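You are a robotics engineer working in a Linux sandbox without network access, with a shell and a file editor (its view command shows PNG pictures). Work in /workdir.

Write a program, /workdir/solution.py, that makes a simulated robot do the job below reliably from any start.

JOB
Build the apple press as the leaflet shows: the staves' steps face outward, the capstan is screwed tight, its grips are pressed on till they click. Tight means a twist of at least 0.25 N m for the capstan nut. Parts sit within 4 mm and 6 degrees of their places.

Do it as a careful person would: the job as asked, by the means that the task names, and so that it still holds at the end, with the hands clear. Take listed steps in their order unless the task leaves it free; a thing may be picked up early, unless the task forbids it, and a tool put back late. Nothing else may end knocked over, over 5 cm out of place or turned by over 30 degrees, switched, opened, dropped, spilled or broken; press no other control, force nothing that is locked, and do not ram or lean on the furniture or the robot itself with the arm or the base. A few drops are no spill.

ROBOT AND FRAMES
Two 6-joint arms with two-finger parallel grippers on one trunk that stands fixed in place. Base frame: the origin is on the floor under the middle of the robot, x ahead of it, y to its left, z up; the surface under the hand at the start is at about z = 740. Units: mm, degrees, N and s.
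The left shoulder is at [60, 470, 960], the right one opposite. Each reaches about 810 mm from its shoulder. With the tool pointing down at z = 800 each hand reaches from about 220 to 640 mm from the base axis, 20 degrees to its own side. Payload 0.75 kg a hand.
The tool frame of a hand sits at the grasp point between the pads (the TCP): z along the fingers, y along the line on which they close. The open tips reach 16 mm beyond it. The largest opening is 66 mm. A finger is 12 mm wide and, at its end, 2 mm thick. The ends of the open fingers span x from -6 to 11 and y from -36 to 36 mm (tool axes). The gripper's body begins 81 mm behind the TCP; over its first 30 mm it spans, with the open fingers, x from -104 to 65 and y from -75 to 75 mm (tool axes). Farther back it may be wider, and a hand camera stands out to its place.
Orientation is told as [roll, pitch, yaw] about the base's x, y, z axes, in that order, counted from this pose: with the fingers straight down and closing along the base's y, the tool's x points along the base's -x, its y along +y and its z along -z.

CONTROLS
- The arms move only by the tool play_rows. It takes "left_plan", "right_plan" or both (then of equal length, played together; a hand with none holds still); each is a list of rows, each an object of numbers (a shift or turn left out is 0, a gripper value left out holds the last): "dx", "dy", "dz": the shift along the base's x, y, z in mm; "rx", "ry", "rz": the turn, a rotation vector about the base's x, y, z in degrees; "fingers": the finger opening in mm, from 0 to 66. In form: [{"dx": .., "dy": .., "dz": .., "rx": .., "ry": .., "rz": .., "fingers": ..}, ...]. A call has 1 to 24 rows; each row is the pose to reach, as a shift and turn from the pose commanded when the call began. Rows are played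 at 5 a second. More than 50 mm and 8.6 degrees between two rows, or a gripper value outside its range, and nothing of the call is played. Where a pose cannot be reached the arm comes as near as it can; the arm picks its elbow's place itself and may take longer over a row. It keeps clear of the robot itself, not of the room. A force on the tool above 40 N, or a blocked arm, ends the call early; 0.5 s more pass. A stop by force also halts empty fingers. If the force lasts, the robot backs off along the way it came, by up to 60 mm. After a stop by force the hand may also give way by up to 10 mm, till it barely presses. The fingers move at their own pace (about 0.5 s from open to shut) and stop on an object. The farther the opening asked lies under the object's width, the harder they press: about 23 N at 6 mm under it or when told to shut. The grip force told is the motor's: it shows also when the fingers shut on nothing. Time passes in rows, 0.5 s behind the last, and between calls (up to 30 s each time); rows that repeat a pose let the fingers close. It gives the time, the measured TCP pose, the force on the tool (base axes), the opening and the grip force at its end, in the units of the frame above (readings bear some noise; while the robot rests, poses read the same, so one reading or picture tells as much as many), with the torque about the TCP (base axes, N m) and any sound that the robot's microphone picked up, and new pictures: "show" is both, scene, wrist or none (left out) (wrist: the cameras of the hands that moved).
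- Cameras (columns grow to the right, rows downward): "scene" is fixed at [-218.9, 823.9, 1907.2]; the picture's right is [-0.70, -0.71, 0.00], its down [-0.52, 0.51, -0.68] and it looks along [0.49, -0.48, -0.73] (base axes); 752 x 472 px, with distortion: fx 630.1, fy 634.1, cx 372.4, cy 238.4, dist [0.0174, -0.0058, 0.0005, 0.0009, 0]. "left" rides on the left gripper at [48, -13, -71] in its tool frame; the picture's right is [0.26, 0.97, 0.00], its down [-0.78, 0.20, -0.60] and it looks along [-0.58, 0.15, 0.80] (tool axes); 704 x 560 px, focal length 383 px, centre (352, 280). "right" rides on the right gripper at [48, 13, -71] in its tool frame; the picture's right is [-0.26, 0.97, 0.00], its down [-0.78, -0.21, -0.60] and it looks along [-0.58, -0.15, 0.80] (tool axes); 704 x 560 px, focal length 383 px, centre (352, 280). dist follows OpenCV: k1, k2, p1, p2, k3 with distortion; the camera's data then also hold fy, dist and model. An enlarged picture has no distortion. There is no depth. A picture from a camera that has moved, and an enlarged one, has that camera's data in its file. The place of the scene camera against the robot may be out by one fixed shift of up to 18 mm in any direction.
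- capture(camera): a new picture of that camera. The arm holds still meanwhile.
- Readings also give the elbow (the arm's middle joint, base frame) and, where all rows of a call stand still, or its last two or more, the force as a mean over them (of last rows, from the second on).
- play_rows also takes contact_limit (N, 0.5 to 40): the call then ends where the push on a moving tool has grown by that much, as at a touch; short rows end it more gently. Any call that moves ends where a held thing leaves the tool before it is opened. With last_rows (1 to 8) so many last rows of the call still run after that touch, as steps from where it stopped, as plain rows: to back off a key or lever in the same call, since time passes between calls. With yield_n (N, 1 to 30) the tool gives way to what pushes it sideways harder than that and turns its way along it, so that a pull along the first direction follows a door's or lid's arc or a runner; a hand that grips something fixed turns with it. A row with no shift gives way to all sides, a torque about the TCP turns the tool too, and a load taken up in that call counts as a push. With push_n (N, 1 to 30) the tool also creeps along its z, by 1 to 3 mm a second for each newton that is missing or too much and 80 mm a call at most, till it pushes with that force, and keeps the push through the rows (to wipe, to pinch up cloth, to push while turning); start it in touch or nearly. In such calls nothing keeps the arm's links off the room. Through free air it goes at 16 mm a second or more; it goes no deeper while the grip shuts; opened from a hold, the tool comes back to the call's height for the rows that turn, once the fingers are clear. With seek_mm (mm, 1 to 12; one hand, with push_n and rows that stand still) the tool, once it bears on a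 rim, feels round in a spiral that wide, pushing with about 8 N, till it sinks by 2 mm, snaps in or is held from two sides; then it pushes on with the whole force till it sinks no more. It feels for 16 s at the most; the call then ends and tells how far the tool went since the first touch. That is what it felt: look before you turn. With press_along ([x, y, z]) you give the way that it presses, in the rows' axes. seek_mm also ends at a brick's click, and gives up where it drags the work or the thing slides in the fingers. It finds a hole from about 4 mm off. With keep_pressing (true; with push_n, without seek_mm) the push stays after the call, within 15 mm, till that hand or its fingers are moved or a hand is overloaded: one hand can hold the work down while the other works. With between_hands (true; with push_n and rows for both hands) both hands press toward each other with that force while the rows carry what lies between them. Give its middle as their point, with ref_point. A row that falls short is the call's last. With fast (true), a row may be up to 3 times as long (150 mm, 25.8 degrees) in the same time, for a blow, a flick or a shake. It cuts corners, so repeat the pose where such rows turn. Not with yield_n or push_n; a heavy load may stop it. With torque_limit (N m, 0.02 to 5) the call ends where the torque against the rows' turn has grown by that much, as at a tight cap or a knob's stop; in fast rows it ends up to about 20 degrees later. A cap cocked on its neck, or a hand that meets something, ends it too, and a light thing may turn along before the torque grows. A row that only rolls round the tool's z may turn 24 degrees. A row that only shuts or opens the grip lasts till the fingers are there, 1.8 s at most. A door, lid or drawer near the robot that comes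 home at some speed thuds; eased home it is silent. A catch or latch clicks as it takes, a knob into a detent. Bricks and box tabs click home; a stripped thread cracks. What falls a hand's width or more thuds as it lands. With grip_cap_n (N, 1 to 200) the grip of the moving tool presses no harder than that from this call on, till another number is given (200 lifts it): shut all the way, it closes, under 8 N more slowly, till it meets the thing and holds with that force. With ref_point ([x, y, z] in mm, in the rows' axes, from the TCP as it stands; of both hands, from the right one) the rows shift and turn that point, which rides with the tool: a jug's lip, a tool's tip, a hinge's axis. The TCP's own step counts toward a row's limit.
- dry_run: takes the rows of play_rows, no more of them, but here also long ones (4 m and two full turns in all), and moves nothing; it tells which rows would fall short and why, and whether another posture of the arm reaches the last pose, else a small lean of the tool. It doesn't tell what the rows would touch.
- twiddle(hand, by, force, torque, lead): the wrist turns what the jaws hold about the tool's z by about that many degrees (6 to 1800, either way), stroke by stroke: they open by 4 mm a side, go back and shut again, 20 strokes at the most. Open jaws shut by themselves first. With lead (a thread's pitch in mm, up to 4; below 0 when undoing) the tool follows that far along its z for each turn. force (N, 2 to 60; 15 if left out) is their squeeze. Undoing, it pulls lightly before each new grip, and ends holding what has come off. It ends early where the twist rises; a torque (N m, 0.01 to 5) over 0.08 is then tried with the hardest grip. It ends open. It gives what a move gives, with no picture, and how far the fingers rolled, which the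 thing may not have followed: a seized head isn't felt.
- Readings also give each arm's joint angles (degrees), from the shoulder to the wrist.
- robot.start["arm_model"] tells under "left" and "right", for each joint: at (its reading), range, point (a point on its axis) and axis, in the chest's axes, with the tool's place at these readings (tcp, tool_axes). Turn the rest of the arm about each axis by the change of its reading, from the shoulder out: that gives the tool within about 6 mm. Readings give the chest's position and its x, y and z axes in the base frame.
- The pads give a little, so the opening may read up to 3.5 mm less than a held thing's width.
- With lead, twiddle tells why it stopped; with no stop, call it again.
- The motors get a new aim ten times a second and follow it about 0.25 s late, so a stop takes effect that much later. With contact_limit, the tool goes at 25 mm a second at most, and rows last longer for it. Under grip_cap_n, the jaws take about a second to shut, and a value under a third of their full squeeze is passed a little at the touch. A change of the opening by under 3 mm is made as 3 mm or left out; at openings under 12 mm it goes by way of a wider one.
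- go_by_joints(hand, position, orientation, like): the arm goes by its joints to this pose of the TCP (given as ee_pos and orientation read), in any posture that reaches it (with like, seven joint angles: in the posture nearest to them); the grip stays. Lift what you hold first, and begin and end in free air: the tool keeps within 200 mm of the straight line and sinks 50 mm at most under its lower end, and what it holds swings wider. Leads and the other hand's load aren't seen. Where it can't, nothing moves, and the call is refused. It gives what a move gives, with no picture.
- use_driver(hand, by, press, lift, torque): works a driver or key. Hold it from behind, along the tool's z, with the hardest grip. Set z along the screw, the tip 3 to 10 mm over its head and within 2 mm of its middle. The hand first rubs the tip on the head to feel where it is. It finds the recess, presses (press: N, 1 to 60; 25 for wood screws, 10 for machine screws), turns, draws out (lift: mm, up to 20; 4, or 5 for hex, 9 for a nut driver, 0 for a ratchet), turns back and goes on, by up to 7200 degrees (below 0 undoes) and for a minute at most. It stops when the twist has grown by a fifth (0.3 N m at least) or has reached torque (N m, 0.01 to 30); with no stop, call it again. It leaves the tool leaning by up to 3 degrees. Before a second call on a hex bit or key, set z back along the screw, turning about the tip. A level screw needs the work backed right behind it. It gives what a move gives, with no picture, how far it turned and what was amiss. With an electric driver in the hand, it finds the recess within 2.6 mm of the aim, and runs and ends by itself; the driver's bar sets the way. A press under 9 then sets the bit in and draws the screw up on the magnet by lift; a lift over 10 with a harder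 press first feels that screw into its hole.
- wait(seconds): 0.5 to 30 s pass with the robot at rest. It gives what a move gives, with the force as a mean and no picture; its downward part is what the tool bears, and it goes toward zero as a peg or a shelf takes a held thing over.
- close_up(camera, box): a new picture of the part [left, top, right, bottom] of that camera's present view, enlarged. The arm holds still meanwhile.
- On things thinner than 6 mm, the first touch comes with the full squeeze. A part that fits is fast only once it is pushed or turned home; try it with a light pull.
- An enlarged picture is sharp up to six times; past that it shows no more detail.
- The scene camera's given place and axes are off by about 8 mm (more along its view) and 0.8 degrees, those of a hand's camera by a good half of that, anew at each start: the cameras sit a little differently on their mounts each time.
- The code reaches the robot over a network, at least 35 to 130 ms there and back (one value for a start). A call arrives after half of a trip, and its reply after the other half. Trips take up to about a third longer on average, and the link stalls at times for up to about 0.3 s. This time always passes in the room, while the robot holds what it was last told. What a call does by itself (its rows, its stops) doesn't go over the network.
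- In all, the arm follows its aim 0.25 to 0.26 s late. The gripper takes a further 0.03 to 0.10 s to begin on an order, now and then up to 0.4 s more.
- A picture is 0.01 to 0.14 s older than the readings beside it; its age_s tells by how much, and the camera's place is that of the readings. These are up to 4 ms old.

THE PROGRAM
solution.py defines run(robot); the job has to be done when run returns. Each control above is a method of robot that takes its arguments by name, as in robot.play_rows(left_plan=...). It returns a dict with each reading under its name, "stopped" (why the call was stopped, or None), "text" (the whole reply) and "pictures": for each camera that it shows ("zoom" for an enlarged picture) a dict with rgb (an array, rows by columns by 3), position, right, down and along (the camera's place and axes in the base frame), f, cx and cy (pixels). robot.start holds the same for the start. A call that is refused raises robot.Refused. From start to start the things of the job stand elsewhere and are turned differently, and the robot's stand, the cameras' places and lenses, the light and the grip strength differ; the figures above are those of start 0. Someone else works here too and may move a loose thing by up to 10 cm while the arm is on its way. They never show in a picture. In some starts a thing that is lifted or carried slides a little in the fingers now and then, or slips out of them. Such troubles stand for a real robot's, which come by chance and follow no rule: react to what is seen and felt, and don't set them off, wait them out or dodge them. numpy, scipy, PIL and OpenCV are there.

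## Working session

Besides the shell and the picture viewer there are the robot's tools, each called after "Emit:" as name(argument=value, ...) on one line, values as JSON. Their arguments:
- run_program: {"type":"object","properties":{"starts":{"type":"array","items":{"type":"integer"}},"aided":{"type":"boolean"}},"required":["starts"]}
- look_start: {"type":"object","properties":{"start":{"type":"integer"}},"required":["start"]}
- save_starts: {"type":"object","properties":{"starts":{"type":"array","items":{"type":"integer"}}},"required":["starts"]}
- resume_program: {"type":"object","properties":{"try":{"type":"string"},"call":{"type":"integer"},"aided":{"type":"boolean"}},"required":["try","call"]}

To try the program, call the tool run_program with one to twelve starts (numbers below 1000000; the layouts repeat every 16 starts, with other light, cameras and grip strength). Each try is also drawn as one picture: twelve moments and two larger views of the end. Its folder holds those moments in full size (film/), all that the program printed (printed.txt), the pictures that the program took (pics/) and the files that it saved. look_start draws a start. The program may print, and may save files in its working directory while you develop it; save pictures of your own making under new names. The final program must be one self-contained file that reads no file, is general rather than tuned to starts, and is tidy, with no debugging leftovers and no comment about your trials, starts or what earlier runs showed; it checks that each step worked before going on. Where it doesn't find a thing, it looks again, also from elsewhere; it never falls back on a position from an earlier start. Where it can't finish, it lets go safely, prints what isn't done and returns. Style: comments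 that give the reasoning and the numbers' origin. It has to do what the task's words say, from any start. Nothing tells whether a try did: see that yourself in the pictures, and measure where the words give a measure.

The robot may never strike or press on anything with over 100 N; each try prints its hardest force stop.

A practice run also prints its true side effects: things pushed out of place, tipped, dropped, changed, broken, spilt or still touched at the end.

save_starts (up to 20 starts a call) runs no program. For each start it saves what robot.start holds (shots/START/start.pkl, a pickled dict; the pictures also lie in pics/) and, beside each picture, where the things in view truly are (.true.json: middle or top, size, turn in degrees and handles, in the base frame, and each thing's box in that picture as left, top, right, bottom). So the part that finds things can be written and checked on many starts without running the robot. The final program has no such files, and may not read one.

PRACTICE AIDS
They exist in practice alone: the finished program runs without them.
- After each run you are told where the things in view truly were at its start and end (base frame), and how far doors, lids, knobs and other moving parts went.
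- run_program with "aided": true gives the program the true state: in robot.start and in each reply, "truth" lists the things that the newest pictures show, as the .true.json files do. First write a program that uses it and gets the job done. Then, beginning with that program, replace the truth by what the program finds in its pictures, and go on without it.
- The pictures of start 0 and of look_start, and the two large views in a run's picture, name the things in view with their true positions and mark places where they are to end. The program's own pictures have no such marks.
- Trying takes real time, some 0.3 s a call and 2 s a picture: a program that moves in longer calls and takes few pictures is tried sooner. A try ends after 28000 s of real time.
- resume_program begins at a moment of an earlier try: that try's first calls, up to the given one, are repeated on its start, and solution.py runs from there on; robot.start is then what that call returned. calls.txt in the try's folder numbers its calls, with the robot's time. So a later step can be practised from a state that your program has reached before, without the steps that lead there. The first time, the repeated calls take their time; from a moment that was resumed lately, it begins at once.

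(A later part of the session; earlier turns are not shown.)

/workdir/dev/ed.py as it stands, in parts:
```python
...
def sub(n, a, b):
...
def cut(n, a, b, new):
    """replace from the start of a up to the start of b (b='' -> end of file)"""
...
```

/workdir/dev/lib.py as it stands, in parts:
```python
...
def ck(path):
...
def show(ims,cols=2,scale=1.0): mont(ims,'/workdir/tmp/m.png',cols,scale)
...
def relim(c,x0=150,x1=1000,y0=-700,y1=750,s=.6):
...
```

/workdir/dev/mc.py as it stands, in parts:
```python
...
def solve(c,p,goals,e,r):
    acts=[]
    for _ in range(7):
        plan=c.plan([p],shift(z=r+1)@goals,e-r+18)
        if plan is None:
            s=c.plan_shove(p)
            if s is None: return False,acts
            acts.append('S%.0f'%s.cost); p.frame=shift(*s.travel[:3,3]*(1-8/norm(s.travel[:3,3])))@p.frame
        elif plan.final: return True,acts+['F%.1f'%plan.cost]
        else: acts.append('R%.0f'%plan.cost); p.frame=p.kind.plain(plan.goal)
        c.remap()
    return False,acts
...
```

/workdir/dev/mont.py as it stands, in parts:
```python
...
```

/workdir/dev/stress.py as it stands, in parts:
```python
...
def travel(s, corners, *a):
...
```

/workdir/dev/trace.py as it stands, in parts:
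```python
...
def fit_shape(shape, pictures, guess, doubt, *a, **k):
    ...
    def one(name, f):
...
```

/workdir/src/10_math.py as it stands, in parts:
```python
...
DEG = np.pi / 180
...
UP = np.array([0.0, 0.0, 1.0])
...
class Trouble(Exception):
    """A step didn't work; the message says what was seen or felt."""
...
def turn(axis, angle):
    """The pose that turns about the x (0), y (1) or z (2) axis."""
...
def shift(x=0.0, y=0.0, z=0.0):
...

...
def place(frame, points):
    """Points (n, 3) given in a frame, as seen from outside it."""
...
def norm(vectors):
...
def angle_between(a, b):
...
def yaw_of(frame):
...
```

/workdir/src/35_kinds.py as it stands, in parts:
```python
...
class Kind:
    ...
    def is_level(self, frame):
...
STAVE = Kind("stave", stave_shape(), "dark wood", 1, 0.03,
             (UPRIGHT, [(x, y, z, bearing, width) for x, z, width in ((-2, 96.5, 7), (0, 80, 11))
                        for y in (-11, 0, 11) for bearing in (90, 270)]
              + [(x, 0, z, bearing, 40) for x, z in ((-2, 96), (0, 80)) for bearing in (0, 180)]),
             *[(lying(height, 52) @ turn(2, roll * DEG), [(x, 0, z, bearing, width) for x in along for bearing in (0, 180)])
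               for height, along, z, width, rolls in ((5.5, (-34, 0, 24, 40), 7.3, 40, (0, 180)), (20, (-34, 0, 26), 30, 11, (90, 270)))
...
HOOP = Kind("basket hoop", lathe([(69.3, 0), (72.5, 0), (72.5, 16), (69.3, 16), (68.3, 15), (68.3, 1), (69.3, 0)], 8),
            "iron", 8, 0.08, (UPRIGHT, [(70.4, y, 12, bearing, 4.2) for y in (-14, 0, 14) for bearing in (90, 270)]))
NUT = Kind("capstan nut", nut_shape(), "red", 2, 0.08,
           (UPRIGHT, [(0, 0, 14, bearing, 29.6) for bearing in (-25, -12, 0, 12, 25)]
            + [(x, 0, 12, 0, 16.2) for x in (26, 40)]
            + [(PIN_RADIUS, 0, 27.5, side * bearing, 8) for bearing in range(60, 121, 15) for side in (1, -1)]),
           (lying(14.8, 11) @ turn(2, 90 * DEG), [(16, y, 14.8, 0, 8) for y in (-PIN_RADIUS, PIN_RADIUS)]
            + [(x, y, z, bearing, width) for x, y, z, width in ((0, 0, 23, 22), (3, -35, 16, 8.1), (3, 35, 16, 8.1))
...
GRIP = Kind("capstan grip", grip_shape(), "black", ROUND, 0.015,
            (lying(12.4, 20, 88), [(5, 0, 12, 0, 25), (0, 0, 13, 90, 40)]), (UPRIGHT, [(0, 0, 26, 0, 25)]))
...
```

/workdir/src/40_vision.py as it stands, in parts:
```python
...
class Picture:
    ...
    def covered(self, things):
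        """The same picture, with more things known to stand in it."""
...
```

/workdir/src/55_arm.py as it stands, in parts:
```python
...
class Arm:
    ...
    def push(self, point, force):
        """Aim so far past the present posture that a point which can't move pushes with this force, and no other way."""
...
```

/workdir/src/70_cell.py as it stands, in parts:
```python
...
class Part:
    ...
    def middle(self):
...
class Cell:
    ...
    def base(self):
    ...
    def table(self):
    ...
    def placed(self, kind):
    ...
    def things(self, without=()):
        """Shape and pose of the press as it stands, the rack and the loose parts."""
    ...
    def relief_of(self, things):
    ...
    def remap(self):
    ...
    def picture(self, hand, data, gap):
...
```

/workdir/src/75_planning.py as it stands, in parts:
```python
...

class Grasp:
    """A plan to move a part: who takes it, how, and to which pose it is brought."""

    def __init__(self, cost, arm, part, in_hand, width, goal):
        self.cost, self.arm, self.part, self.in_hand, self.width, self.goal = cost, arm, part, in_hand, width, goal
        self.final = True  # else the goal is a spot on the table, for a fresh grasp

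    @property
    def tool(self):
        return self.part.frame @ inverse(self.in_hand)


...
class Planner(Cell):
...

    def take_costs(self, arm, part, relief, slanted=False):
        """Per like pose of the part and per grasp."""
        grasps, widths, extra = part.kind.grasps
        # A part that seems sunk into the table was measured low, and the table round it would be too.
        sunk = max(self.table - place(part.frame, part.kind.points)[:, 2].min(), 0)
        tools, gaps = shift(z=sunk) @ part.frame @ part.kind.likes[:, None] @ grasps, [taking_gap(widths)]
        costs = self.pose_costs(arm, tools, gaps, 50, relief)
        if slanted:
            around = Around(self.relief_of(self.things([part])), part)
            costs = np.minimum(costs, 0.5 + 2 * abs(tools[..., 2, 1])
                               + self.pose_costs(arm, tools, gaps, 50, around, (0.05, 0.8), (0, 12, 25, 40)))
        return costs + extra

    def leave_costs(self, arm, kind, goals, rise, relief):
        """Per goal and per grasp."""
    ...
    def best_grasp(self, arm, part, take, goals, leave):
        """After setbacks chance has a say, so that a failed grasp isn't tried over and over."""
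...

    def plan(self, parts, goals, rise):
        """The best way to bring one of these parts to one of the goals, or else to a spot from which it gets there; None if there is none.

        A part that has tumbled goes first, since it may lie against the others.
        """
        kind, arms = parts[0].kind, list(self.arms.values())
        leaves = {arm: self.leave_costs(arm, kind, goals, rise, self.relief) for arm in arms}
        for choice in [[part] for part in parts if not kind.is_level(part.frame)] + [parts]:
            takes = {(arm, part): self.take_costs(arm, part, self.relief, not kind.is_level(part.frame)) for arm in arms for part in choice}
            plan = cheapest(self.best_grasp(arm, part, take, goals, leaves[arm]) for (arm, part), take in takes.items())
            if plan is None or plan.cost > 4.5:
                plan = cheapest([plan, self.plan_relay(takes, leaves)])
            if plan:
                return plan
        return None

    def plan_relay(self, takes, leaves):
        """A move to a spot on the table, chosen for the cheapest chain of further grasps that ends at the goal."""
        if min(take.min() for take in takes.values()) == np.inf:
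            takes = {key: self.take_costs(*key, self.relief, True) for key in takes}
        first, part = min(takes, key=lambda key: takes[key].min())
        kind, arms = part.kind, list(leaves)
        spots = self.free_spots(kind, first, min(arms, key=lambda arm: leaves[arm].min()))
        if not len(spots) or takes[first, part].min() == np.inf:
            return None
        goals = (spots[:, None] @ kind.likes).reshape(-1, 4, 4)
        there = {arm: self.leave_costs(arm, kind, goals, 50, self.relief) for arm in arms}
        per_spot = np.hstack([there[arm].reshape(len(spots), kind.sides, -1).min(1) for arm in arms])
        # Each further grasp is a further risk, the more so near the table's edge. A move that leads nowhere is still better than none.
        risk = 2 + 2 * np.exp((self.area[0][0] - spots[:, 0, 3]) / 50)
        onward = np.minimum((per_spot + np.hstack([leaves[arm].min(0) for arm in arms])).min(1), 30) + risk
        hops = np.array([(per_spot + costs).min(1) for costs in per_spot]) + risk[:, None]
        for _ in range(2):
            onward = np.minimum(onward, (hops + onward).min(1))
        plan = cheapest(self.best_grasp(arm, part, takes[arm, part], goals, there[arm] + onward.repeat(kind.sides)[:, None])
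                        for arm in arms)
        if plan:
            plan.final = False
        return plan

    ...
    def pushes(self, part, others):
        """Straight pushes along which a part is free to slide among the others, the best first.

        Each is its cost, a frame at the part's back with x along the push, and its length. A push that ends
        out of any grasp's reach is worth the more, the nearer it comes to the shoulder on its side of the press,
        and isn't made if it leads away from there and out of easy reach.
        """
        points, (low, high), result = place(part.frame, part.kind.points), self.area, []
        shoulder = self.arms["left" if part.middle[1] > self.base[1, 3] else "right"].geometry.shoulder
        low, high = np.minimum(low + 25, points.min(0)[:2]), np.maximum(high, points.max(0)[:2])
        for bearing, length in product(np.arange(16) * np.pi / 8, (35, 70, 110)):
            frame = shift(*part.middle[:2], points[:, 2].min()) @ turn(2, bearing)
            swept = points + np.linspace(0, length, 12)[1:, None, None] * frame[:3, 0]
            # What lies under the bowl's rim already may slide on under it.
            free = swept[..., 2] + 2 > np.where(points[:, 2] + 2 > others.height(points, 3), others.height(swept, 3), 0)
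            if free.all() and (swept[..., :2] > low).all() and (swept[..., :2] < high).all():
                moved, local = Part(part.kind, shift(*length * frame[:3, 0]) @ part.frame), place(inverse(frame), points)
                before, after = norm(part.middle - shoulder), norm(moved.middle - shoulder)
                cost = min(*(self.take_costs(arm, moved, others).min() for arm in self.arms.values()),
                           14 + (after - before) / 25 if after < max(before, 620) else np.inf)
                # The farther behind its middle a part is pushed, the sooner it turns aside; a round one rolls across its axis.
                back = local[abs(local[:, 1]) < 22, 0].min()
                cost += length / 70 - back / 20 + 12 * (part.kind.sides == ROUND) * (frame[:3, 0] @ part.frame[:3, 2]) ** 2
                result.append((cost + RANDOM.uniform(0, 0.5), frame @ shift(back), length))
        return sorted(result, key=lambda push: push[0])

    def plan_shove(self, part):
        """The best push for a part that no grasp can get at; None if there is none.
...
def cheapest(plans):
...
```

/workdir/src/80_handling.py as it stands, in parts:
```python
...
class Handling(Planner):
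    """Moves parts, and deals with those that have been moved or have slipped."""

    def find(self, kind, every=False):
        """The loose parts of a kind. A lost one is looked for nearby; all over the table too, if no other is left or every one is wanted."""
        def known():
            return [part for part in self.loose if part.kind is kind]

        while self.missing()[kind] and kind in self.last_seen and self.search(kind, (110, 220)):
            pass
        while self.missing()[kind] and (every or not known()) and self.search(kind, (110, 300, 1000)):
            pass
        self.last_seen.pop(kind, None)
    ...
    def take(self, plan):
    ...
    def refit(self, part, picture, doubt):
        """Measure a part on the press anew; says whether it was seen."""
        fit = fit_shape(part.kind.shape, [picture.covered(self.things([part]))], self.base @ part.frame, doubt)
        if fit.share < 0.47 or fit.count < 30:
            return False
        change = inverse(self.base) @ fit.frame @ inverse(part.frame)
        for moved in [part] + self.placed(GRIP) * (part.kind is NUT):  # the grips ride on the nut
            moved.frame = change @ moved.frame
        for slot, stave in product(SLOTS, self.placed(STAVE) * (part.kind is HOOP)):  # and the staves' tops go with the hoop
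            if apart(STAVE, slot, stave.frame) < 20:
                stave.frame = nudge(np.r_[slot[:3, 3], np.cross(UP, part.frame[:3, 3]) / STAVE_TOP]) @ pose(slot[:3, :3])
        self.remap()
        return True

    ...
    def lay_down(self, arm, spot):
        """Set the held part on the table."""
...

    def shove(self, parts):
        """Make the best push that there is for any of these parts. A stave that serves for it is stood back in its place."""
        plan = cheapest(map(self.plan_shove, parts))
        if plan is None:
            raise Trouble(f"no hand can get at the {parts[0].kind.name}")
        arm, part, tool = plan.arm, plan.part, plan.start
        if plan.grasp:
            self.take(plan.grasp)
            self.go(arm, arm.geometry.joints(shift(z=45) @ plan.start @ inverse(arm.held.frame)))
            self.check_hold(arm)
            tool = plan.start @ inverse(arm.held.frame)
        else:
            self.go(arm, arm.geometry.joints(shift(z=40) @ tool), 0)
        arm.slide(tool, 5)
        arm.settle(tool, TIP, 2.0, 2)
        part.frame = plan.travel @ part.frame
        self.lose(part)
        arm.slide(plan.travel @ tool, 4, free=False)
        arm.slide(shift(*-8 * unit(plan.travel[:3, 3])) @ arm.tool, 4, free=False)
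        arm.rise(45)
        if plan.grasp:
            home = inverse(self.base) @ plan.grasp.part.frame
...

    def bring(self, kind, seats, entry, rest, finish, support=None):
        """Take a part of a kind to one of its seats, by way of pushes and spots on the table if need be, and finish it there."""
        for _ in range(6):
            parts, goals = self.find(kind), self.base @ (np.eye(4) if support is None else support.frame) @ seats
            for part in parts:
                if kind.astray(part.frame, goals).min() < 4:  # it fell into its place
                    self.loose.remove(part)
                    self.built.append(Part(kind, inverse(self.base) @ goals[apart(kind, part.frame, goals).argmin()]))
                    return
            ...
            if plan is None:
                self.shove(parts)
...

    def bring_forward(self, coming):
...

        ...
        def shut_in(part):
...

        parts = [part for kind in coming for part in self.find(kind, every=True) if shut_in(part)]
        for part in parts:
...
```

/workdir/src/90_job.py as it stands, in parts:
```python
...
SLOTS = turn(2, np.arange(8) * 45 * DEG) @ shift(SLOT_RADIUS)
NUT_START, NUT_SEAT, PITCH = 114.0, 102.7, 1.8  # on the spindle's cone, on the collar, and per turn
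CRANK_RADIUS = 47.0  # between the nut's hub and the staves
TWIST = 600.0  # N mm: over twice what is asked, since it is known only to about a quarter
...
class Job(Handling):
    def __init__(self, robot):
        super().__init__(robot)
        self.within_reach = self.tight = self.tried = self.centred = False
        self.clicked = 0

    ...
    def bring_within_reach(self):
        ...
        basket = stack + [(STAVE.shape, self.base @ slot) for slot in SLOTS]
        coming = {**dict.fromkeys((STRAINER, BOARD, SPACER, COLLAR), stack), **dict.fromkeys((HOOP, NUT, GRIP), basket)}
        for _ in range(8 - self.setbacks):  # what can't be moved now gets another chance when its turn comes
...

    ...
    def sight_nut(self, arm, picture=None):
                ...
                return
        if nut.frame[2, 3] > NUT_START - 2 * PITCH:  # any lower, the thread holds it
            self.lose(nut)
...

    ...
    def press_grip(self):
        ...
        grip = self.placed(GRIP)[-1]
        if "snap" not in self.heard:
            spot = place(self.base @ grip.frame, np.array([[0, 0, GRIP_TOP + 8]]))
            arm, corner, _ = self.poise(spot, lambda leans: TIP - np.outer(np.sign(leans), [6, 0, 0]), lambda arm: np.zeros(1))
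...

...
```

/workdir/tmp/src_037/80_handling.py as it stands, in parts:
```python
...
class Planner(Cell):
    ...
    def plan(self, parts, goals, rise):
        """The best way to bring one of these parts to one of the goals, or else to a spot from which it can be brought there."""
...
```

```bash
cd /workdir; cat dev/ed.py; cat src/30_models.py | sed -n 1,87p | grep -n "=" | grep -v "^.*def \|    " ; cat > /tmp/e.py <<'E'
from ed import *
sub('75','''        points, (low, high), result = place(part.frame, part.kind.points), self.area, []
''','''        points, (low, high), result = place(shift(z=self.sunk(part)) @ part.frame, part.kind.points), self.area, []
''')
sub('75','''    def take_costs(self, arm, part, relief, slanted=False):
        """Per like pose of the part and per grasp."""
        grasps, widths, extra = part.kind.grasps
        # A part that seems sunk into the table was measured low, and the table round it would be too.
        sunk = max(self.table - place(part.frame, part.kind.points)[:, 2].min(), 0)
        tools, gaps = shift(z=sunk) @ part.frame''','''    def sunk(self, part):
        """How far a part seems sunk into the table. It was measured low, then, and the table round it would be too."""
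        return max(self.table - place(part.frame, part.kind.points)[:, 2].min(), 0)

    def on_press(self, part):
        return norm((part.middle - self.base[:3, 3])[:2]) < 100 and part.middle[2] > self.base[2, 3] - 10

    def take_costs(self, arm, part, relief, slanted=False):
        """Per like pose of the part and per grasp."""
        grasps, widths, extra = part.kind.grasps
        tools, gaps = shift(z=self.sunk(part)) @ part.frame''')
sub('75','''        A part that has tumbled goes first, since it may lie against the others.''','''        A part that has tumbled, or fallen on the press, goes first, since it may be in the way of the others.''')
sub('75','''if not kind.is_level(part.frame)] + [parts]:''','''if self.on_press(part) or not kind.is_level(part.frame)] + [parts]:''')
sub('80','''        fit = fit_shape(part.kind.shape, [picture.covered(self.things([part]))], self.base @ part.frame, doubt)
        if fit.share < 0.47 or fit.count < 30:
            return False
''','''        guess = part.frame
        if part.kind is NUT:  # the spindle holds it, so errors needn't add up from fit to fit
            guess = shift(z=NUT_SEAT if self.tight else guess[2, 3]) @ turn(2, yaw_of(guess))
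        fit = fit_shape(part.kind.shape, [picture.covered(self.things([part]))], self.base @ guess, doubt)
        if fit.count < 30 or fit.found < 0.42 * fit.count + 10:  # the fewer the edges, the more easily they fit by chance
            return False
''')
sub('80','''    """Moves parts, and deals with those that have been moved or have slipped."""
''','''    """Moves parts, and deals with those that have been moved or have slipped."""

    tight = False  # whether the capstan nut is screwed home
''')
sub('90','''self.within_reach = self.tight = self.tried''','''self.within_reach = self.tried''')
sub('90','''NUT_START, NUT_SEAT, PITCH = 114.0, 102.7, 1.8  # on the spindle's cone, on the collar, and per turn
''','')
sub('80','''        for _ in range(6):
            parts, goals = self.find(kind)''','''        for _ in range(6):
            if strays := self.strays(kind):
                self.move_aside(strays)
                continue
            parts, goals = self.find(kind)''')
cut('80','''        parts = [part for kind in coming''',None,'''        parts = self.strays() + [part for kind in coming for part in self.find(kind, every=True) if shut_in(part)]
        if parts:
            self.move_aside(parts)
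        return bool(parts)

    def strays(self, wanted=None):
        """The parts that have fallen on the press, but for those of a wanted kind. Whatever has gone missing is looked for first."""
        for kind in list(self.last_seen):
            self.find(kind)
        return [part for part in self.loose if part.kind is not wanted and self.on_press(part)]

    def move_aside(self, parts):
        """Lay one of these parts on a free spot in easy reach, or else push one."""
        for part in parts:
            takes = {(arm, part): self.take_costs(arm, part, self.relief) for arm in self.arms.values()}
            if plan := self.plan_relay(takes, {arm: np.zeros((1, len(part.kind.grasps[1]))) for arm in self.arms.values()}):
                self.take(plan)
                self.lay_down(plan.arm, plan.goal)
                return
        self.shove(parts)
''') if 0 else None
s=open('/workdir/src/80_handling.py').read()
i=s.index("        parts = [part for kind in coming")
s=s[:i]+'''        parts = self.strays() or [part for kind in coming for part in self.find(kind, every=True) if shut_in(part)]
        if parts:
            self.move_aside(parts)
        return bool(parts)

    def strays(self, wanted=None):
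        """The parts that have fallen on the press, but for those of a wanted kind. Whatever has gone missing is looked for first."""
        for kind in list(self.last_seen):
            self.find(kind)
        return [part for part in self.loose if part.kind is not wanted and self.on_press(part)]

    def move_aside(self, parts):
        """Lay one of these parts on a free spot in easy reach, or else push one."""
        for part in parts:
            takes = {(arm, part): self.take_costs(arm, part, self.relief) for arm in self.arms.values()}
            if plan := self.plan_relay(takes, {arm: np.zeros((1, len(part.kind.grasps[1]))) for arm in self.arms.values()}):
                self.take(plan)
                self.lay_down(plan.arm, plan.goal)
                return
        self.shove(parts)
'''
open('/workdir/src/80_handling.py','w').write(s)
sub('90','''                    if "snap" not in self.heard:
                        arm.push(corner, -force * UP)''','''                    if "snap" in self.heard or place(arm.tool, corner[None])[0, 2] < spot[0, 2] - 16:  # or nothing bears the hand
                        break
                    arm.push(corner, -force * UP)''')
E
dev/x /tmp/e.py; sed -n 1,30p src/30_models.py
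```

```text
import glob
def F(n): return glob.glob('/workdir/src/%s*.py' % n)[0] if n[0].isdigit() else '/workdir/dev/' + n
def sub(n, a, b):
    p = F(n); s = open(p).read(); assert s.count(a) >= 1, (p, a); open(p, 'w').write(s.replace(a, b, 1))
def cut(n, a, b, new):
    """replace from the start of a up to the start of b (b='' -> end of file)"""
    p = F(n); s = open(p).read(); i = s.index(a); j = s.index(b, i + 1) if b else len(s); open(p, 'w').write(s[:i] + new + s[j:])
7:BOWL_FLOOR = 52.0  # above the table
8:SPINDLE_TOP = 119.0  # this and the next above the bowl's floor
9:SLOT_TOP = 18.0
10:SLOT_RADIUS = 65.9
11:STAVE_STEP, STAVE_TOP = 89.0, 105.0
12:BAR_TOP, PIN_TOP, PIN_RADIUS = 18.3, 34.0, 60.1  # on the capstan nut
13:GRIP_TOP = 40.2
14:RACK_TOP = 19.0
85:BASE, RACK = base_shape(), rack_shape()
86:RACK_PLACES = np.array([shift(x, y, 6) for x in (-69, -23, 23, 69) for y in (-40, 40)])
87:FINGERS = (finger_shape(), finger_shape().mirrored())


# ---------------------------------------------------------------- the things of the job
# Sizes were measured by laying these shapes over enlarged pictures. Each part's origin
# is the middle of its underside as it sits in the finished press.

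BOWL_FLOOR = 52.0  # above the table
SPINDLE_TOP = 119.0  # this and the next above the bowl's floor
SLOT_TOP = 18.0
SLOT_RADIUS = 65.9
STAVE_STEP, STAVE_TOP = 89.0, 105.0
BAR_TOP, PIN_TOP, PIN_RADIUS = 18.3, 34.0, 60.1  # on the capstan nut
GRIP_TOP = 40.2
RACK_TOP = 19.0


def disc(radius, height, bevel=0.8, bore=7.6):
    """Profile of a ring with bevelled outer edges."""
    return [(bore, 0), (radius - bevel, 0), (radius, bevel), (radius, height - bevel),
            (radius - bevel, height), (bore, height), (bore, 0)]


def base_shape():
    """The press base, from the floor of its bowl: a rim, two eight-sided walls with the slots between, the spindle."""
    def in_corner(points):
        bearing = wrap(np.arctan2(points[:, 1], points[:, 0]), 45 * DEG)
        return (abs(np.sin(bearing)) * norm(points[:, :2]) > 17) & (abs(norm(points[:, :2]) - 69) < 9)

    bowl = lathe([(0, -10), (98.6, -10), (98.6, 15), (97.6, 16), (91.6, 16), (91.6, 0), (0, 0)], 64, 12)
    outer = lathe([(77, 0), (77, SLOT_TOP), (73.6, SLOT_TOP), (71.8, 16), (71.8, 0)], 8, 7)
```

```bash
cd /workdir; cat > /tmp/e.py <<'E'
from ed import *
sub('30','''GRIP_TOP = 40.2
''','''NUT_START, NUT_SEAT, PITCH = 114.0, 102.7, 1.8  # the nut's height on the spindle's cone and on the collar, and its fall per turn
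GRIP_TOP = 40.2
''')
sub('90','''        if nut.frame[2, 3] > NUT_START - 2 * PITCH:  # any lower''','''        if not self.tight and nut.frame[2, 3] > NUT_START - 2 * PITCH:  # any lower''')
E
dev/x /tmp/e.py
grep -v "^     fit\|^     found\|plaus\|refit" runs/044_start75/printed.txt | awk '/#4[5-9][0-9]|#5[0-9][0-9]/{p=1} p' | sed -n 1,40p | cut -c1-200
cat > /tmp/e.py <<'E'
from lib import *
c=ck('/workdir/runs/044_start75/ck_0563.pkl')
for p in c.loose: print(p.kind.name,p.middle.round(),round(yaw_of(p.frame)/DEG),p.frame[2,:3].round(2), c.sunk(p))
print(len(c.placed(STAVE)),c.base[:3,3])
st=[p for p in c.loose if p.kind is STAVE]
for s in st:
    others=c.relief_of(c.things([s]))
    P=c.pushes(s,others)
    for cost,f,l in P[:8]: print(round(cost,1),f[:3,3].round(),round(yaw_of(f)/DEG),l)
    p=c.plan_shove(s); print(p and (p.cost,p.travel[:2,3],p.arm.hand,p.grasp))
show([relim(c,300,800,-250,450,1.2)],1)
E
dev/x /tmp/e.py
```

```text
    #454 taken gap 9.8
    #462 down [0.7 0.1 0.9] gap 9.8
checkpoint 465 
== #465 t=1216 cpu=110 stand a stave in a slot (12)
  #465 plan stave left final 0.9 w 11 at [402. 594. 739.] lean 10/10
    #475 taken gap 9.8
    #486 down [-0.   0.8  1.3] gap 9.8
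checkpoint 489 
== #489 t=1269 cpu=113 stand a stave in a slot (11)
  #489 plan stave left final 1.3 w 11 at [340. 388. 746.] lean 30/30
    #499 taken gap 10.1
    #509 down [ 0.1 -0.   1.3] gap 10.1
checkpoint 512 
== #512 t=1316 cpu=116 stand a stave in a slot (10)
  #512 plan stave left final 3.4 w 7 at [294. 388. 746.] lean 30/30
    #523 taken gap 5.9
    #535 down [0.5 0.2 2.1] gap 5.9
checkpoint 538 
== #538 t=1384 cpu=120 stand a stave in a slot (9)
  #538 plan stave left final 2.9 w 40 at [516. 615. 745.] lean 20/70
    #548 taken gap 38.8
    #559 down [ 0.7 -0.1  2.1] gap 38.8
checkpoint 562 
== #562 t=1445 cpu=125 stand a stave in a slot (8)
  #562 SHOVE stave [595. 136. 749.] None
Trying to stand a stave in a slot: no hand can get at the stave.
checkpoint 562 trouble
== #563 t=1450 cpu=127 stand a stave in a slot (8)
  #563 SHOVE stave [595. 136. 749.] None
Trying to stand a stave in a slot: no hand can get at the stave.
checkpoint 563 trouble
== #563 t=1450 cpu=130 stand a stave in a slot (8)
  #563 SHOVE stave [595. 136. 749.] None
Trying to stand a stave in a slot: no hand can get at the stave.
checkpoint 563 trouble
== #563 t=1450 cpu=132 stand a stave in a slot (8)
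  #563 SHOVE stave [595. 136. 749.] None
Trying to stand a stave in a slot: no hand can get at the stave.
checkpoint 563 trouble
== #563 t=1450 cpu=135 stand a stave in a slot (8)
basket hoop [688. 355. 747.] 9 [-0.  0.  1.] 0.8121607749631039
capstan nut [557. -93. 756.] 165 [-0.  0.  1.] 0.2567668855517695
capstan grip [ 569. -219.  752.] 98 [-1.   -0.    0.03] 0
capstan grip [ 480. -349.  752.] -41 [-1.    0.    0.03] 0.14485761042749346
stave [595. 136. 749.] 48 [ 0.98 -0.2   0.02] 0.8710639732767049
7 [481.27  96.84 791.24]
4.9 [584. 111. 739.] 68 70
5.0 [578. 120. 739.] 45 70
5.3 [595.  94. 739.] 90 70
5.3 [561. 122. 739.] 23 70
5.5 [578. 120. 739.] 45 110
5.6 [584. 111. 739.] 68 110
6.2 [595.  94. 739.] 90 110
7.0 [578. 120. 739.] 45 35
None
```

View /workdir/tmp/m.png

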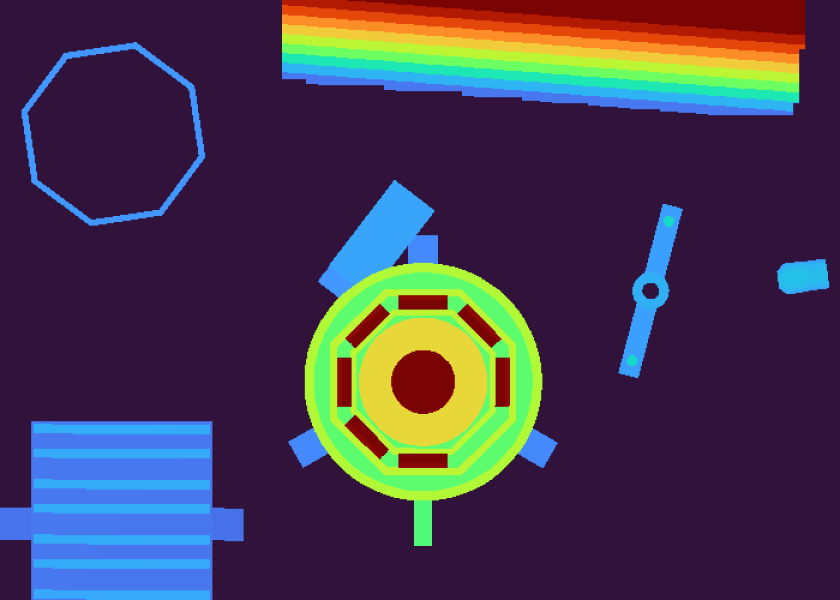

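```bash
cd /workdir; grep -n "DROP\|SEARCHED\|SHOVE\|plan \|left the tool" runs/044_start75/printed.txt | cut -c1-170 | head -40; ls runs/044_start75/ck_* | tr '\n' ' '
```

```text
18:  #63 SHOVE thrust collar [634.  44. 744.] ('left', np.float64(8.6), array([-83., -83.]), 'stave')
19:  #63 plan stave left final 3.2 w 11 at [432. 308. 747.] lean 40/40
25:  #76 INJECTED DROP carry [657.  68. 803.]
29:  #78 SHOVE thrust collar [634.  44. 744.] ('left', np.float64(8.5), array([-83., -83.]), 'stave')
30:  #78 plan stave left final 3.1 w 11 at [432. 388. 747.] lean 40/40
42:  #119 SEARCHED True [559.7 -34.1 739.9] [-0. -0.  1.] cpu 37
45:  #119 plan strainer plate right final 3.1 w 28 at [ 345. -264.  738.] lean 40/40
66:  #144 plan pressing board right final 2.5 w 40 at [ 718. -360.  739.] lean 50/50
82:  #165 plan spacer block left final 1.0 w 52 at [354. -10. 739.] lean 20/20
87:  #180 INJECTED DROP carry [408.   4. 861.]
93:  #194 SEARCHED True [369.2  -8.4 765.3] [-1. -0.  0.] cpu 48
94:  #194 plan spacer block left final 1.2 w 52 at [313. 137. 739.] lean 10/10
106:  #216 plan spacer block left RELAY>[506. 608.] [-1.  0.  0.] 5.1 w 52 at [369.  -8. 765.] lean 30/30
113:  #235 plan spacer block left final 1.2 w 52 at [506. 608. 765.] lean 40/50
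126:  #258 plan thrust collar right final 4.0 w 38 at [560. -34. 740.] lean 40/40
144:  #304 SEARCHED True [636.1 104.1 747.7] [ 0.98 -0.2   0.02] cpu 71
145:  #304 plan stave left final 1.6 w 40 at [340. 308. 746.] lean 30/30
151:  #316 INJECTED DROP carry [465. 272. 872.]
160:  #329 SEARCHED True [442.3 258.4 747.3] [0.99 0.15 0.01] cpu 81
161:  #329 plan stave left RELAY>[516. 615.] [1. 0. 0.] 12.5 w 40 at [442. 258. 747.] lean 22/20
176:  #350 plan stave left final 1.6 w 40 at [294. 308. 746.] lean 30/30
189:  #371 plan stave left final 1.3 w 11 at [386. 308. 746.] lean 40/40
195:  #382 INJECTED DROP carry [426. 275. 852.]
203:  #400 SEARCHED True [448.  234.8 748.9] [ 0.96 -0.28  0.02] cpu 98
204:  #400 plan stave left RELAY>[403. 594.] [0. 0. 1.] 7.2 w 40 at [448. 235. 749.] lean 33/60
211:  #420 plan stave left final 1.1 w 11 at [430. 388. 746.] lean 50/50
224:  #444 plan stave left final 1.1 w 11 at [386. 388. 747.] lean 20/20
237:  #465 plan stave left final 0.9 w 11 at [402. 594. 739.] lean 10/10
250:  #489 plan stave left final 1.3 w 11 at [340. 388. 746.] lean 30/30
263:  #512 plan stave left final 3.4 w 7 at [294. 388. 746.] lean 30/30
276:  #538 plan stave left final 2.9 w 40 at [516. 615. 745.] lean 20/70
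289:  #562 SHOVE stave [595. 136. 749.] None
293:  #563 SHOVE stave [595. 136. 749.] None
297:  #563 SHOVE stave [595. 136. 749.] None
301:  #563 SHOVE stave [595. 136. 749.] None
305:  #563 SHOVE stave [595. 136. 749.] None
309:  #563 SHOVE stave [595. 136. 749.] None
313:  #563 SHOVE stave [595. 136. 749.] None
317:  #563 SHOVE stave [595. 136. 749.] None
321:  #563 SHOVE stave [595. 136. 749.] None
runs/044_start75/ck_0063.pkl runs/044_start75/ck_0077.pkl runs/044_start75/ck_0119.pkl runs/044_start75/ck_0144.pkl runs/044_start75/ck_0165.pkl runs/044_start75/ck_0181.pkl runs/044_start75/ck_0216.pkl runs/044_start75/ck_0258.pkl runs/044_start75/ck_0283.pkl runs/044_start75/ck_0317.pkl runs/044_start75/ck_0371.pkl runs/044_start75/ck_0383.pkl runs/044_start75/ck_0444.pkl runs/044_start75/ck_0465.pkl runs/044_start75/ck_0489.pkl runs/044_start75/ck_0512.pkl runs/044_start75/ck_0538.pkl runs/044_start75/ck_0562.pkl runs/044_start75/ck_0563.pkl 
```

```bash
cd /workdir; cat > /tmp/e.py <<'E'
from lib import *
c=ck('/workdir/runs/044_start75/ck_0317.pkl')
for a in c.arms.values(): a.held=None
s=[p for p in c.loose if p.kind is STAVE and p.frame[2,2]<.5][0]
print(s.middle)
def tryit(c,s):
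    others=c.relief_of(c.things([s]))
    P=c.pushes(s,others)
    for cost,f,l in P[:8]: print(round(cost,1),f[:3,3].round(),round(yaw_of(f)/DEG),l)
    t=time.time();p=c.plan_shove(s); print(p and (p.cost,p.travel[:2,3],p.arm.hand,p.grasp),time.time()-t)
    for arm in c.arms.values(): print(arm.hand,c.take_costs(arm,s,c.relief).min(),c.take_costs(arm,s,c.relief,True).min())
tryit(c,s)
c.built=[];c.remap();tryit(c,s)
E
dev/x /tmp/e.py
```

```text
[594.6  136.22 748.56]
4.9 [584. 111. 739.] 68 70
5.0 [578. 120. 739.] 45 70
5.3 [595.  94. 739.] 90 70
5.3 [561. 122. 739.] 23 70
5.5 [578. 120. 739.] 45 110
5.6 [584. 111. 739.] 68 110
6.0 [578. 120. 739.] 45 35
6.2 [595.  94. 739.] 90 110
(np.float64(11.497938678166877), array([ 0., 90.]), 'left', <lib.Grasp object at 0x7fba2a52d6e0>) 2.4053008556365967
left inf inf
right inf inf
4.7 [578. 120. 739.] 45 70
5.0 [584. 111. 739.] 68 70
5.4 [584. 111. 739.] 68 110
5.4 [561. 122. 739.] 23 70
5.6 [578. 120. 739.] 45 110
5.7 [595.  94. 739.] 90 70
6.0 [595.  94. 739.] 90 110
6.1 [578. 120. 739.] 45 35
(np.float64(9.794047435629498), array([ 0., 90.]), 'left', <lib.Grasp object at 0x7fba2a4b4c50>) 1.985335350036621
left inf inf
right inf inf
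```

```bash
cd /workdir; cat > /tmp/e.py <<'E'
from ed import *
cut('75','''    def plan(self, parts, goals, rise):''','''    def plan_relay(''','''    def plan(self, parts, goals, rise):
        """The best way to bring one of these parts to one of the goals, or else to a spot from which it gets there, or else a push.

        A part that has tumbled, or fallen on the press, goes first: it may be in the way of the others, or they may shut it in.
        """
        kind, arms = parts[0].kind, list(self.arms.values())
        leaves = {arm: self.leave_costs(arm, kind, goals, rise, self.relief) for arm in arms}
        urgent = [[part] for part in parts if self.on_press(part) or angle_between(part.frame[2, :3], kind.rests[0, 2, :3]) > 3 * DEG]
        for choice in urgent + [parts]:
            takes = {(arm, part): self.take_costs(arm, part, self.relief, not kind.is_level(part.frame)) for arm in arms for part in choice}
            plan = cheapest(self.best_grasp(arm, part, take, goals, leaves[arm]) for (arm, part), take in takes.items())
            if plan is None or plan.cost > 4.5:
                plan = cheapest([plan, self.plan_relay(takes, leaves)])
            if plan:
                return plan
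            if (plan := cheapest(map(self.plan_shove, choice))) and (choice is parts or plan.cost < HOPELESS):
                return plan
        raise Trouble(f"no hand can get at the {kind.name}")

''')
sub('75','''                           14 + (after - before) / 25''','''                           HOPELESS + (after - before) / 25''')
sub('75','''class Grasp:
''','''HOPELESS = 14.0  # the cost of a push after which there still is no grasp; an easy grasp costs 1, an awkward one 5


class Grasp:
''')
cut('80','''    def shove(self, parts):''','''        arm, part, tool = plan.arm, plan.part, plan.start''','''    def shove(self, plan):
        """Make a push. A stave that serves for it is stood back in its place."""
''')
sub('80','''            if plan is None:
                self.shove(parts)
''','''            if isinstance(plan, Shove):
                self.shove(plan)
''')
sub('80','''        self.shove(parts)
''','''        if not (plan := cheapest(map(self.plan_shove, parts))):
            raise Trouble(f"no hand can get at the {parts[0].kind.name}")
        self.shove(plan)
''')
sub('90','''dict.fromkeys((HOOP, NUT, GRIP), basket)''','''dict.fromkeys((HOOP, NUT, GRIP), basket), STAVE: stack''')
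E
dev/x /tmp/e.py; grep -n "shove" src/*.py; cat dev/p2.py; grep -v "^     fit\|^     found\|plaus\|refit\|taken\|down\|checkpoint" runs/044_start70/printed.txt | cut -c1-170 | sed -n 1,150p
```

```text
src/75_planning.py:119:            if (plan := cheapest(map(self.plan_shove, choice))) and (choice is parts or plan.cost < HOPELESS):
src/75_planning.py:194:    def plan_shove(self, part):
src/80_handling.py:247:    def shove(self, plan):
src/80_handling.py:282:                self.shove(plan)
src/80_handling.py:319:        if not (plan := cheapest(map(self.plan_shove, parts))):
src/80_handling.py:321:        self.shove(plan)
from world import *
import sys
class Dry(Job):
    def take(s,plan):
        s.arm=plan.arm; plan.arm.held=Part(plan.part.kind,plan.in_hand); s.loose.remove(plan.part); s.remap()
        s.log.append('%s%s%.1f'%(plan.part.kind.name.split()[-1][:3],plan.arm.hand[0].upper(),plan.cost)+('w%d'%plan.width if plan.part.kind is NUT else ''))
    def lay_down(s,arm,spot): s.loose.append(Part(arm.held.kind,spot)); arm.held=None; s.remap(); s.log[-1]+='>%d,%d'%tuple(spot[:2,3])
    def insert(s,plan,seats,entry,rest,support=None):
        g=(np.eye(4) if support is None else support.frame)@seats
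        return g[apart(plan.part.kind,s.base@g,plan.goal).argmin()]
    def leave(s,arm,seat,rise): s.built.append(Part(arm.held.kind,seat)); arm.held=None; s.remap()
    def release(s,arm,parts,frame,rise): parts.append(Part(arm.held.kind,frame)); arm.held=None; s.remap()
    def go(s,*a): pass
    def check_hold(s,*a): pass
    def lose(s,part): s.log.append('SHOVE>%d,%d'%tuple(part.middle[:2])); s.remap()
    def find(s,kind,every=0): return [p for p in s.loose if p.kind is kind]
    def recover(s): raise Trouble('stop')
    def screw_down(s): s.built[-1].frame=shift(z=NUT_SEAT)@turn(2,RANDOM.uniform(0,6)); s.remap(); s.tight=True
    def press_grip(s): s.clicked+=1
    def poise(s,*a):
        try: Job.poise(s,*a)
        except Trouble as t: s.log.append('POISE FAIL')
        raise Trouble('end')
for m in ('slide','settle','rise'): setattr(Arm,m,lambda *a,**k:None)
if __name__=='__main__':
  for n in sys.argv[1:]:
    if n.isdigit(): c=world(int(n),Dry)
    else: c=ck(sorted(glob.glob('/workdir/runs/%s/ck_*.pkl'%n))[0]); c.__class__=Dry; c.last_seen={}; c.within_reach=c.tight=c.tried=c.centred=False; c.clicked=0
    c.log=[]; t=time.time()
    if len([p for p in c.loose if p.kind is GRIP])<2: c.loose.append(Part(GRIP,c.free_spots(GRIP,c.arms['right'])[0])); c.remap()
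    try:
        while 1: name,f=c.todo()[0]; f()
    except Trouble as e: c.log.append('' if str(e)=='end' else 'FAIL '+name+str(e))
    print(n,'%.0fs'%(time.time()-t),' '.join(c.log),flush=True)
== #0 t=0 cpu=1 look over the table (22)
    observe changed [('pressing board', [484.0, -387.0, 736.0]), ('strainer plate', [337.0, -225.0, 738.0]), ('basket hoop', [541.0, 309.0, 739.0]), ('capstan nut', [596.
== #71 t=215 cpu=22 bring the parts within reach (21)
== #71 t=215 cpu=23 put the strainer plate on the spindle (20)
  #71 plan strainer plate right final 1.4 w 28 at [ 337. -225.  738.] lean 40/40
== #99 t=301 cpu=27 put the pressing board on the spindle (19)
  #99 plan pressing board right final 1.1 w 40 at [ 484. -387.  736.] lean 30/30
  #110 INJECTED DROP carry [ 542. -264.  861.]
Trying to put the pressing board on the spindle: injected drop.
== #112 t=330 cpu=29 put the pressing board on the spindle (19)
  #112 SEARCH pressing board (110, 220) [ 542. -264.  861.]
  #123 SEARCHED True [ 537.7 -263.2  762.2] [-0.46  0.    0.89] cpu 33
  #123 plan pressing board right final 2.0 w 40 at [ 538. -263.  762.] lean 2/30
== #146 t=418 cpu=35 put the spacer block on the spindle (18)
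  #146 plan spacer block right final 1.1 w 52 at [ 489. -257.  739.] lean 30/30
== #168 t=464 cpu=38 put the spacer block on the spindle (17)
  #168 plan spacer block right final 1.4 w 52 at [352.  -3. 739.] lean 30/30
  #181 INJECTED DROP carry [336.  77. 931.]
  #182 play_rows None ['heard: thud']
Trying to put the spacer block on the spindle: injected drop.
== #183 t=497 cpu=39 put the spacer block on the spindle (17)
  #183 SEARCH spacer block (110, 220) [336.  78. 932.]
  #195 SEARCHED True [280.4  33.3 739.7] [-0.01  0.    1.  ] cpu 43
  #195 plan spacer block right final 0.8 w 52 at [280.  33. 740.] lean 30/30
  #206 INJECTED DROP rise [283.  35. 776.]
Trying to put the spacer block on the spindle: injected drop.
== #208 t=564 cpu=44 put the spacer block on the spindle (17)
  #208 SEARCH spacer block (110, 220) [284.  36. 776.]
  #218 SEARCHED True [283.8  32.8 740.7] [-0. -0.  1.] cpu 47
  #218 plan spacer block right final 1.1 w 52 at [284.  33. 741.] lean 20/20
  #232 INJECTED DROP carry [416. -19. 939.]
Trying to put the spacer block on the spindle: injected drop.
== #234 t=630 cpu=49 put the spacer block on the spindle (17)
  #234 SEARCH spacer block (110, 220) [416. -19. 939.]
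  #251 SEARCHED True [303.   25.4 739.9] [-0.  0.  1.] cpu 52
  #251 plan spacer block right final 0.7 w 52 at [303.  25. 740.] lean 30/30
== #275 t=738 cpu=54 put the thrust collar on the spindle (16)
  #275 plan thrust collar right final 2.2 w 38 at [ 640. -303.  739.] lean 20/20
== #296 t=779 cpu=56 stand a stave in a slot (15)
  #296 plan stave left final 4.4 w 7 at [293. 239. 747.] lean 60/60
Trying to stand a stave in a slot: the left arm finds no free way.
== #318 t=851 cpu=72 stand a stave in a slot (15)
  #318 plan stave left final 4.6 w 11 at [404. 400. 739.] lean 60/60
== #344 t=914 cpu=79 stand a stave in a slot (14)
  #344 plan stave left final 1.6 w 11 at [385. 239. 746.] lean 30/30
     settle [2.1 0.1 1.7]
== #369 t=970 cpu=83 stand a stave in a slot (13)
  #369 plan stave left RELAY>[ 312. -140.] [0. 0. 1.] 5.0 w 40 at [384. 159. 746.] lean 30/30
  #388 plan stave right final 1.2 w 11 at [ 313. -141.  739.] lean 20/20
== #418 t=1084 cpu=90 stand a stave in a slot (12)
  #418 plan stave left RELAY>[ 312. -140.] [0. 0. 1.] 4.8 w 40 at [431. 239. 746.] lean 30/30
     settle [ 0.9 -2.1  0.4]
  #441 plan stave right final 1.0 w 11 at [ 313. -140.  739.] lean 10/10
== #463 t=1199 cpu=97 stand a stave in a slot (11)
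  #463 plan stave left final 1.3 w 11 at [339. 239. 747.] lean 40/40
== #488 t=1259 cpu=100 stand a stave in a slot (10)
  #488 plan stave left final 1.4 w 11 at [430. 159. 746.] lean 40/40
     settle [ 1.2 -1.6  1. ]
== #513 t=1317 cpu=104 stand a stave in a slot (9)
  #513 plan stave right final 1.6 w 11 at [292. 159. 746.] lean 30/30
     settle [0.3 1.7 1.5]
== #537 t=1377 cpu=106 stand a stave in a slot (8)
  #537 plan stave left final 2.0 w 7 at [338. 159. 746.] lean 40/40
Trying to stand a stave in a slot: things round the stave aren't where they were.
== #544 t=1399 cpu=108 stand a stave in a slot (8)
  #544 SEARCH stave (110, 220) [338. 159. 746.]
  #563 SEARCHED False False False cpu 130
  #563 SEARCH stave (110, 300, 1000) [338. 159. 746.]
  #579 SEARCHED True [268.4 211.8 841.7] [-0.23 -0.46 -0.86] cpu 141
  #579 plan stave left RELAY>[ 317. -149.] [ 0. -1.  0.] 11.2 w 11 at [268. 212. 842.] lean 25/40
Trying to stand a stave in a slot: things round the stave aren't where they were.
== #582 t=1524 cpu=145 stand a stave in a slot (8)
  #582 plan stave right RELAY>[ 304. -209.] [-0.  1.  0.] 9.4 w 11 at [276. 210. 841.] lean 58/60
Trying to stand a stave in a slot: the right fingers closed to 0 mm, not 11.
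== #596 t=1562 cpu=149 stand a stave in a slot (8)
  #596 SEARCH stave (110, 220) [275. 210. 841.]
  #615 SEARCHED False False False cpu 164
  #615 SEARCH stave (110, 300, 1000) [275. 210. 841.]
  #653 SEARCHED False False False cpu 180
Trying to stand a stave in a slot: the stave isn't to be found.
== #653 t=1752 cpu=180 stand a stave in a slot (8)
  #653 SEARCH stave (110, 300, 1000) [0. 0. 0.]
  #710 SEARCHED False False False cpu 194
Trying to stand a stave in a slot: the stave isn't to be found.
== #710 t=1947 cpu=194 stand a stave in a slot (8)
  #710 SEARCH stave (110, 300, 1000) [0. 0. 0.]
  #756 SEARCHED False False False cpu 210
Trying to stand a stave in a slot: the stave isn't to be found.
== #756 t=2087 cpu=210 stand a stave in a slot (8)
  #756 SEARCH stave (110, 300, 1000) [0. 0. 0.]
  #795 SEARCHED False False False cpu 218
Trying to stand a stave in a slot: the stave isn't to be found.
== #795 t=2211 cpu=218 stand a stave in a slot (8)
  #795 SEARCH stave (110, 300, 1000) [0. 0. 0.]
  #854 SEARCHED False False False cpu 240
Trying to stand a stave in a slot: the stave isn't to be found.
== #854 t=2394 cpu=240 stand a stave in a slot (8)
  #854 SEARCH stave (110, 300, 1000) [0. 0. 0.]
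  #914 SEARCHED False False False cpu 262
Trying to stand a stave in a slot: the stave isn't to be found.
== #914 t=2594 cpu=262 stand a stave in a slot (8)
  #914 SEARCH stave (110, 300, 1000) [0. 0. 0.]
  #976 SEARCHED True [362.7 254.9 772.3] [ 0.24 -0.97  0.  ] cpu 292
  #976 plan stave left RELAY>[582. 100.] [0. 0. 1.] 5.3 w 11 at [363. 255. 772.] lean 33/60
Trying to stand a stave in a slot: things round the stave aren't where they were.
== #982 t=2842 cpu=296 stand a stave in a slot (8)
  #982 plan stave left RELAY>[582. 100.] [0. 0. 1.] 2.9 w 11 at [371. 253. 772.] lean 23/70
Trying to stand a stave in a slot: things round the stave aren't where they were.
== #985 t=2855 cpu=300 stand a stave in a slot (8)
  #985 plan stave left RELAY>[537. 130.] [0. 0. 1.] 3.4 w 11 at [364. 249. 772.] lean 23/70
Trying to stand a stave in a slot: the left hand stays 13 mm off its aim.
== #997 t=2879 cpu=304 stand a stave in a slot (8)
  #997 SEARCH stave (110, 220) [366. 253. 772.]
  #1011 SEARCHED True [340.9 203.2 746.4] [-0.21 -0.01  0.98] cpu 317
  #1011 plan stave left final 1.9 w 7 at [341. 203. 746.] lean 51/50
== #1038 t=2986 cpu=320 put the hoop on the staves (7)
  #1038 plan basket hoop left final 2.6 w 4 at [541. 309. 739.] lean 40/40
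== #1063 t=3037 cpu=323 put the capstan nut on the spindle (6)
  #1063 plan capstan nut right final 1.4 w 30 at [ 596. -170.  739.] lean 30/30
== #1087 t=3091 cpu=326 screw the capstan nut tight (5)
     push [0. 0. 0.] [1.9, 2.8, 1.0] [505.3 -11.8 908.9] {'thud'}
    #1197 wind True
== #1200 t=3389 cpu=330 put a grip on the capstan (4)
  #1200 plan capstan grip right final 2.2 w 25 at [ 377. -335.  752.] lean 0/88
== #1221 t=3442 cpu=333 press the grip on till it clicks (4)
     push [-0. -0. -8.] [2.6, 3.7, 7.3] [438.5 -92.1 955.3] set()
     push [ -0.  -0. -14.] [-0.6, -0.6, 7.5] [438.2 -92.6 955.1] set()
     push [ -0.  -0. -20.] [0.5, 0.4, 11.5] [437.4 -93.  954.8] set()
  #1229 play_rows None ['heard: snap']
     push [ -0.  -0. -26.] [5.9, 6.0, 18.2] [436.6 -94.  953.5] {'snap'}
== #1230 t=3467 cpu=333 put a grip on the capstan (3)
  #1230 plan capstan grip right RELAY>[ 462. -382.] [-0.5 -0.9  0. ] 6.1 w 40 at [ 700. -245.  751.] lean 50/10
     settle [-1.7  0.6 -1.1]
  #1252 plan capstan grip right final 1.5 w 25 at [ 463. -382.  751.] lean 40/48
== #1275 t=3564 cpu=338 press the grip on till it clicks (3)
     push [-0. -0. -8.] [1.9, 2.2, 4.9] [524.2  -9.1 956. ] set()
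     push [ -0.  -0. -14.] [3.7, 4.0, 10.7] [523.8  -9.4 955.6] set()
     push [ -0.  -0. -20.] [8.5, 7.6, 17.0] [522.5 -10.1 954.8] set()
  #1283 play_rows None ['heard: snap']
     push [ -0.  -0. -26.] [10.7, 9.1, 18.9] [522.1 -10.9 954.2] {'snap'}
== #1284 t=3586 cpu=338 try the nut with the grips on (2)
     push [0. 0. 0.] [-3.5, -3.4, -3.0] [441.7 -96.7 924.5] {'snap'}
    #1296 wind True
== #1298 t=3617 cpu=339 centre the basket (1)
The press is built.
                                                                                                                                                                          
END left 0 calls 1302 cpu 339 MB 689
```

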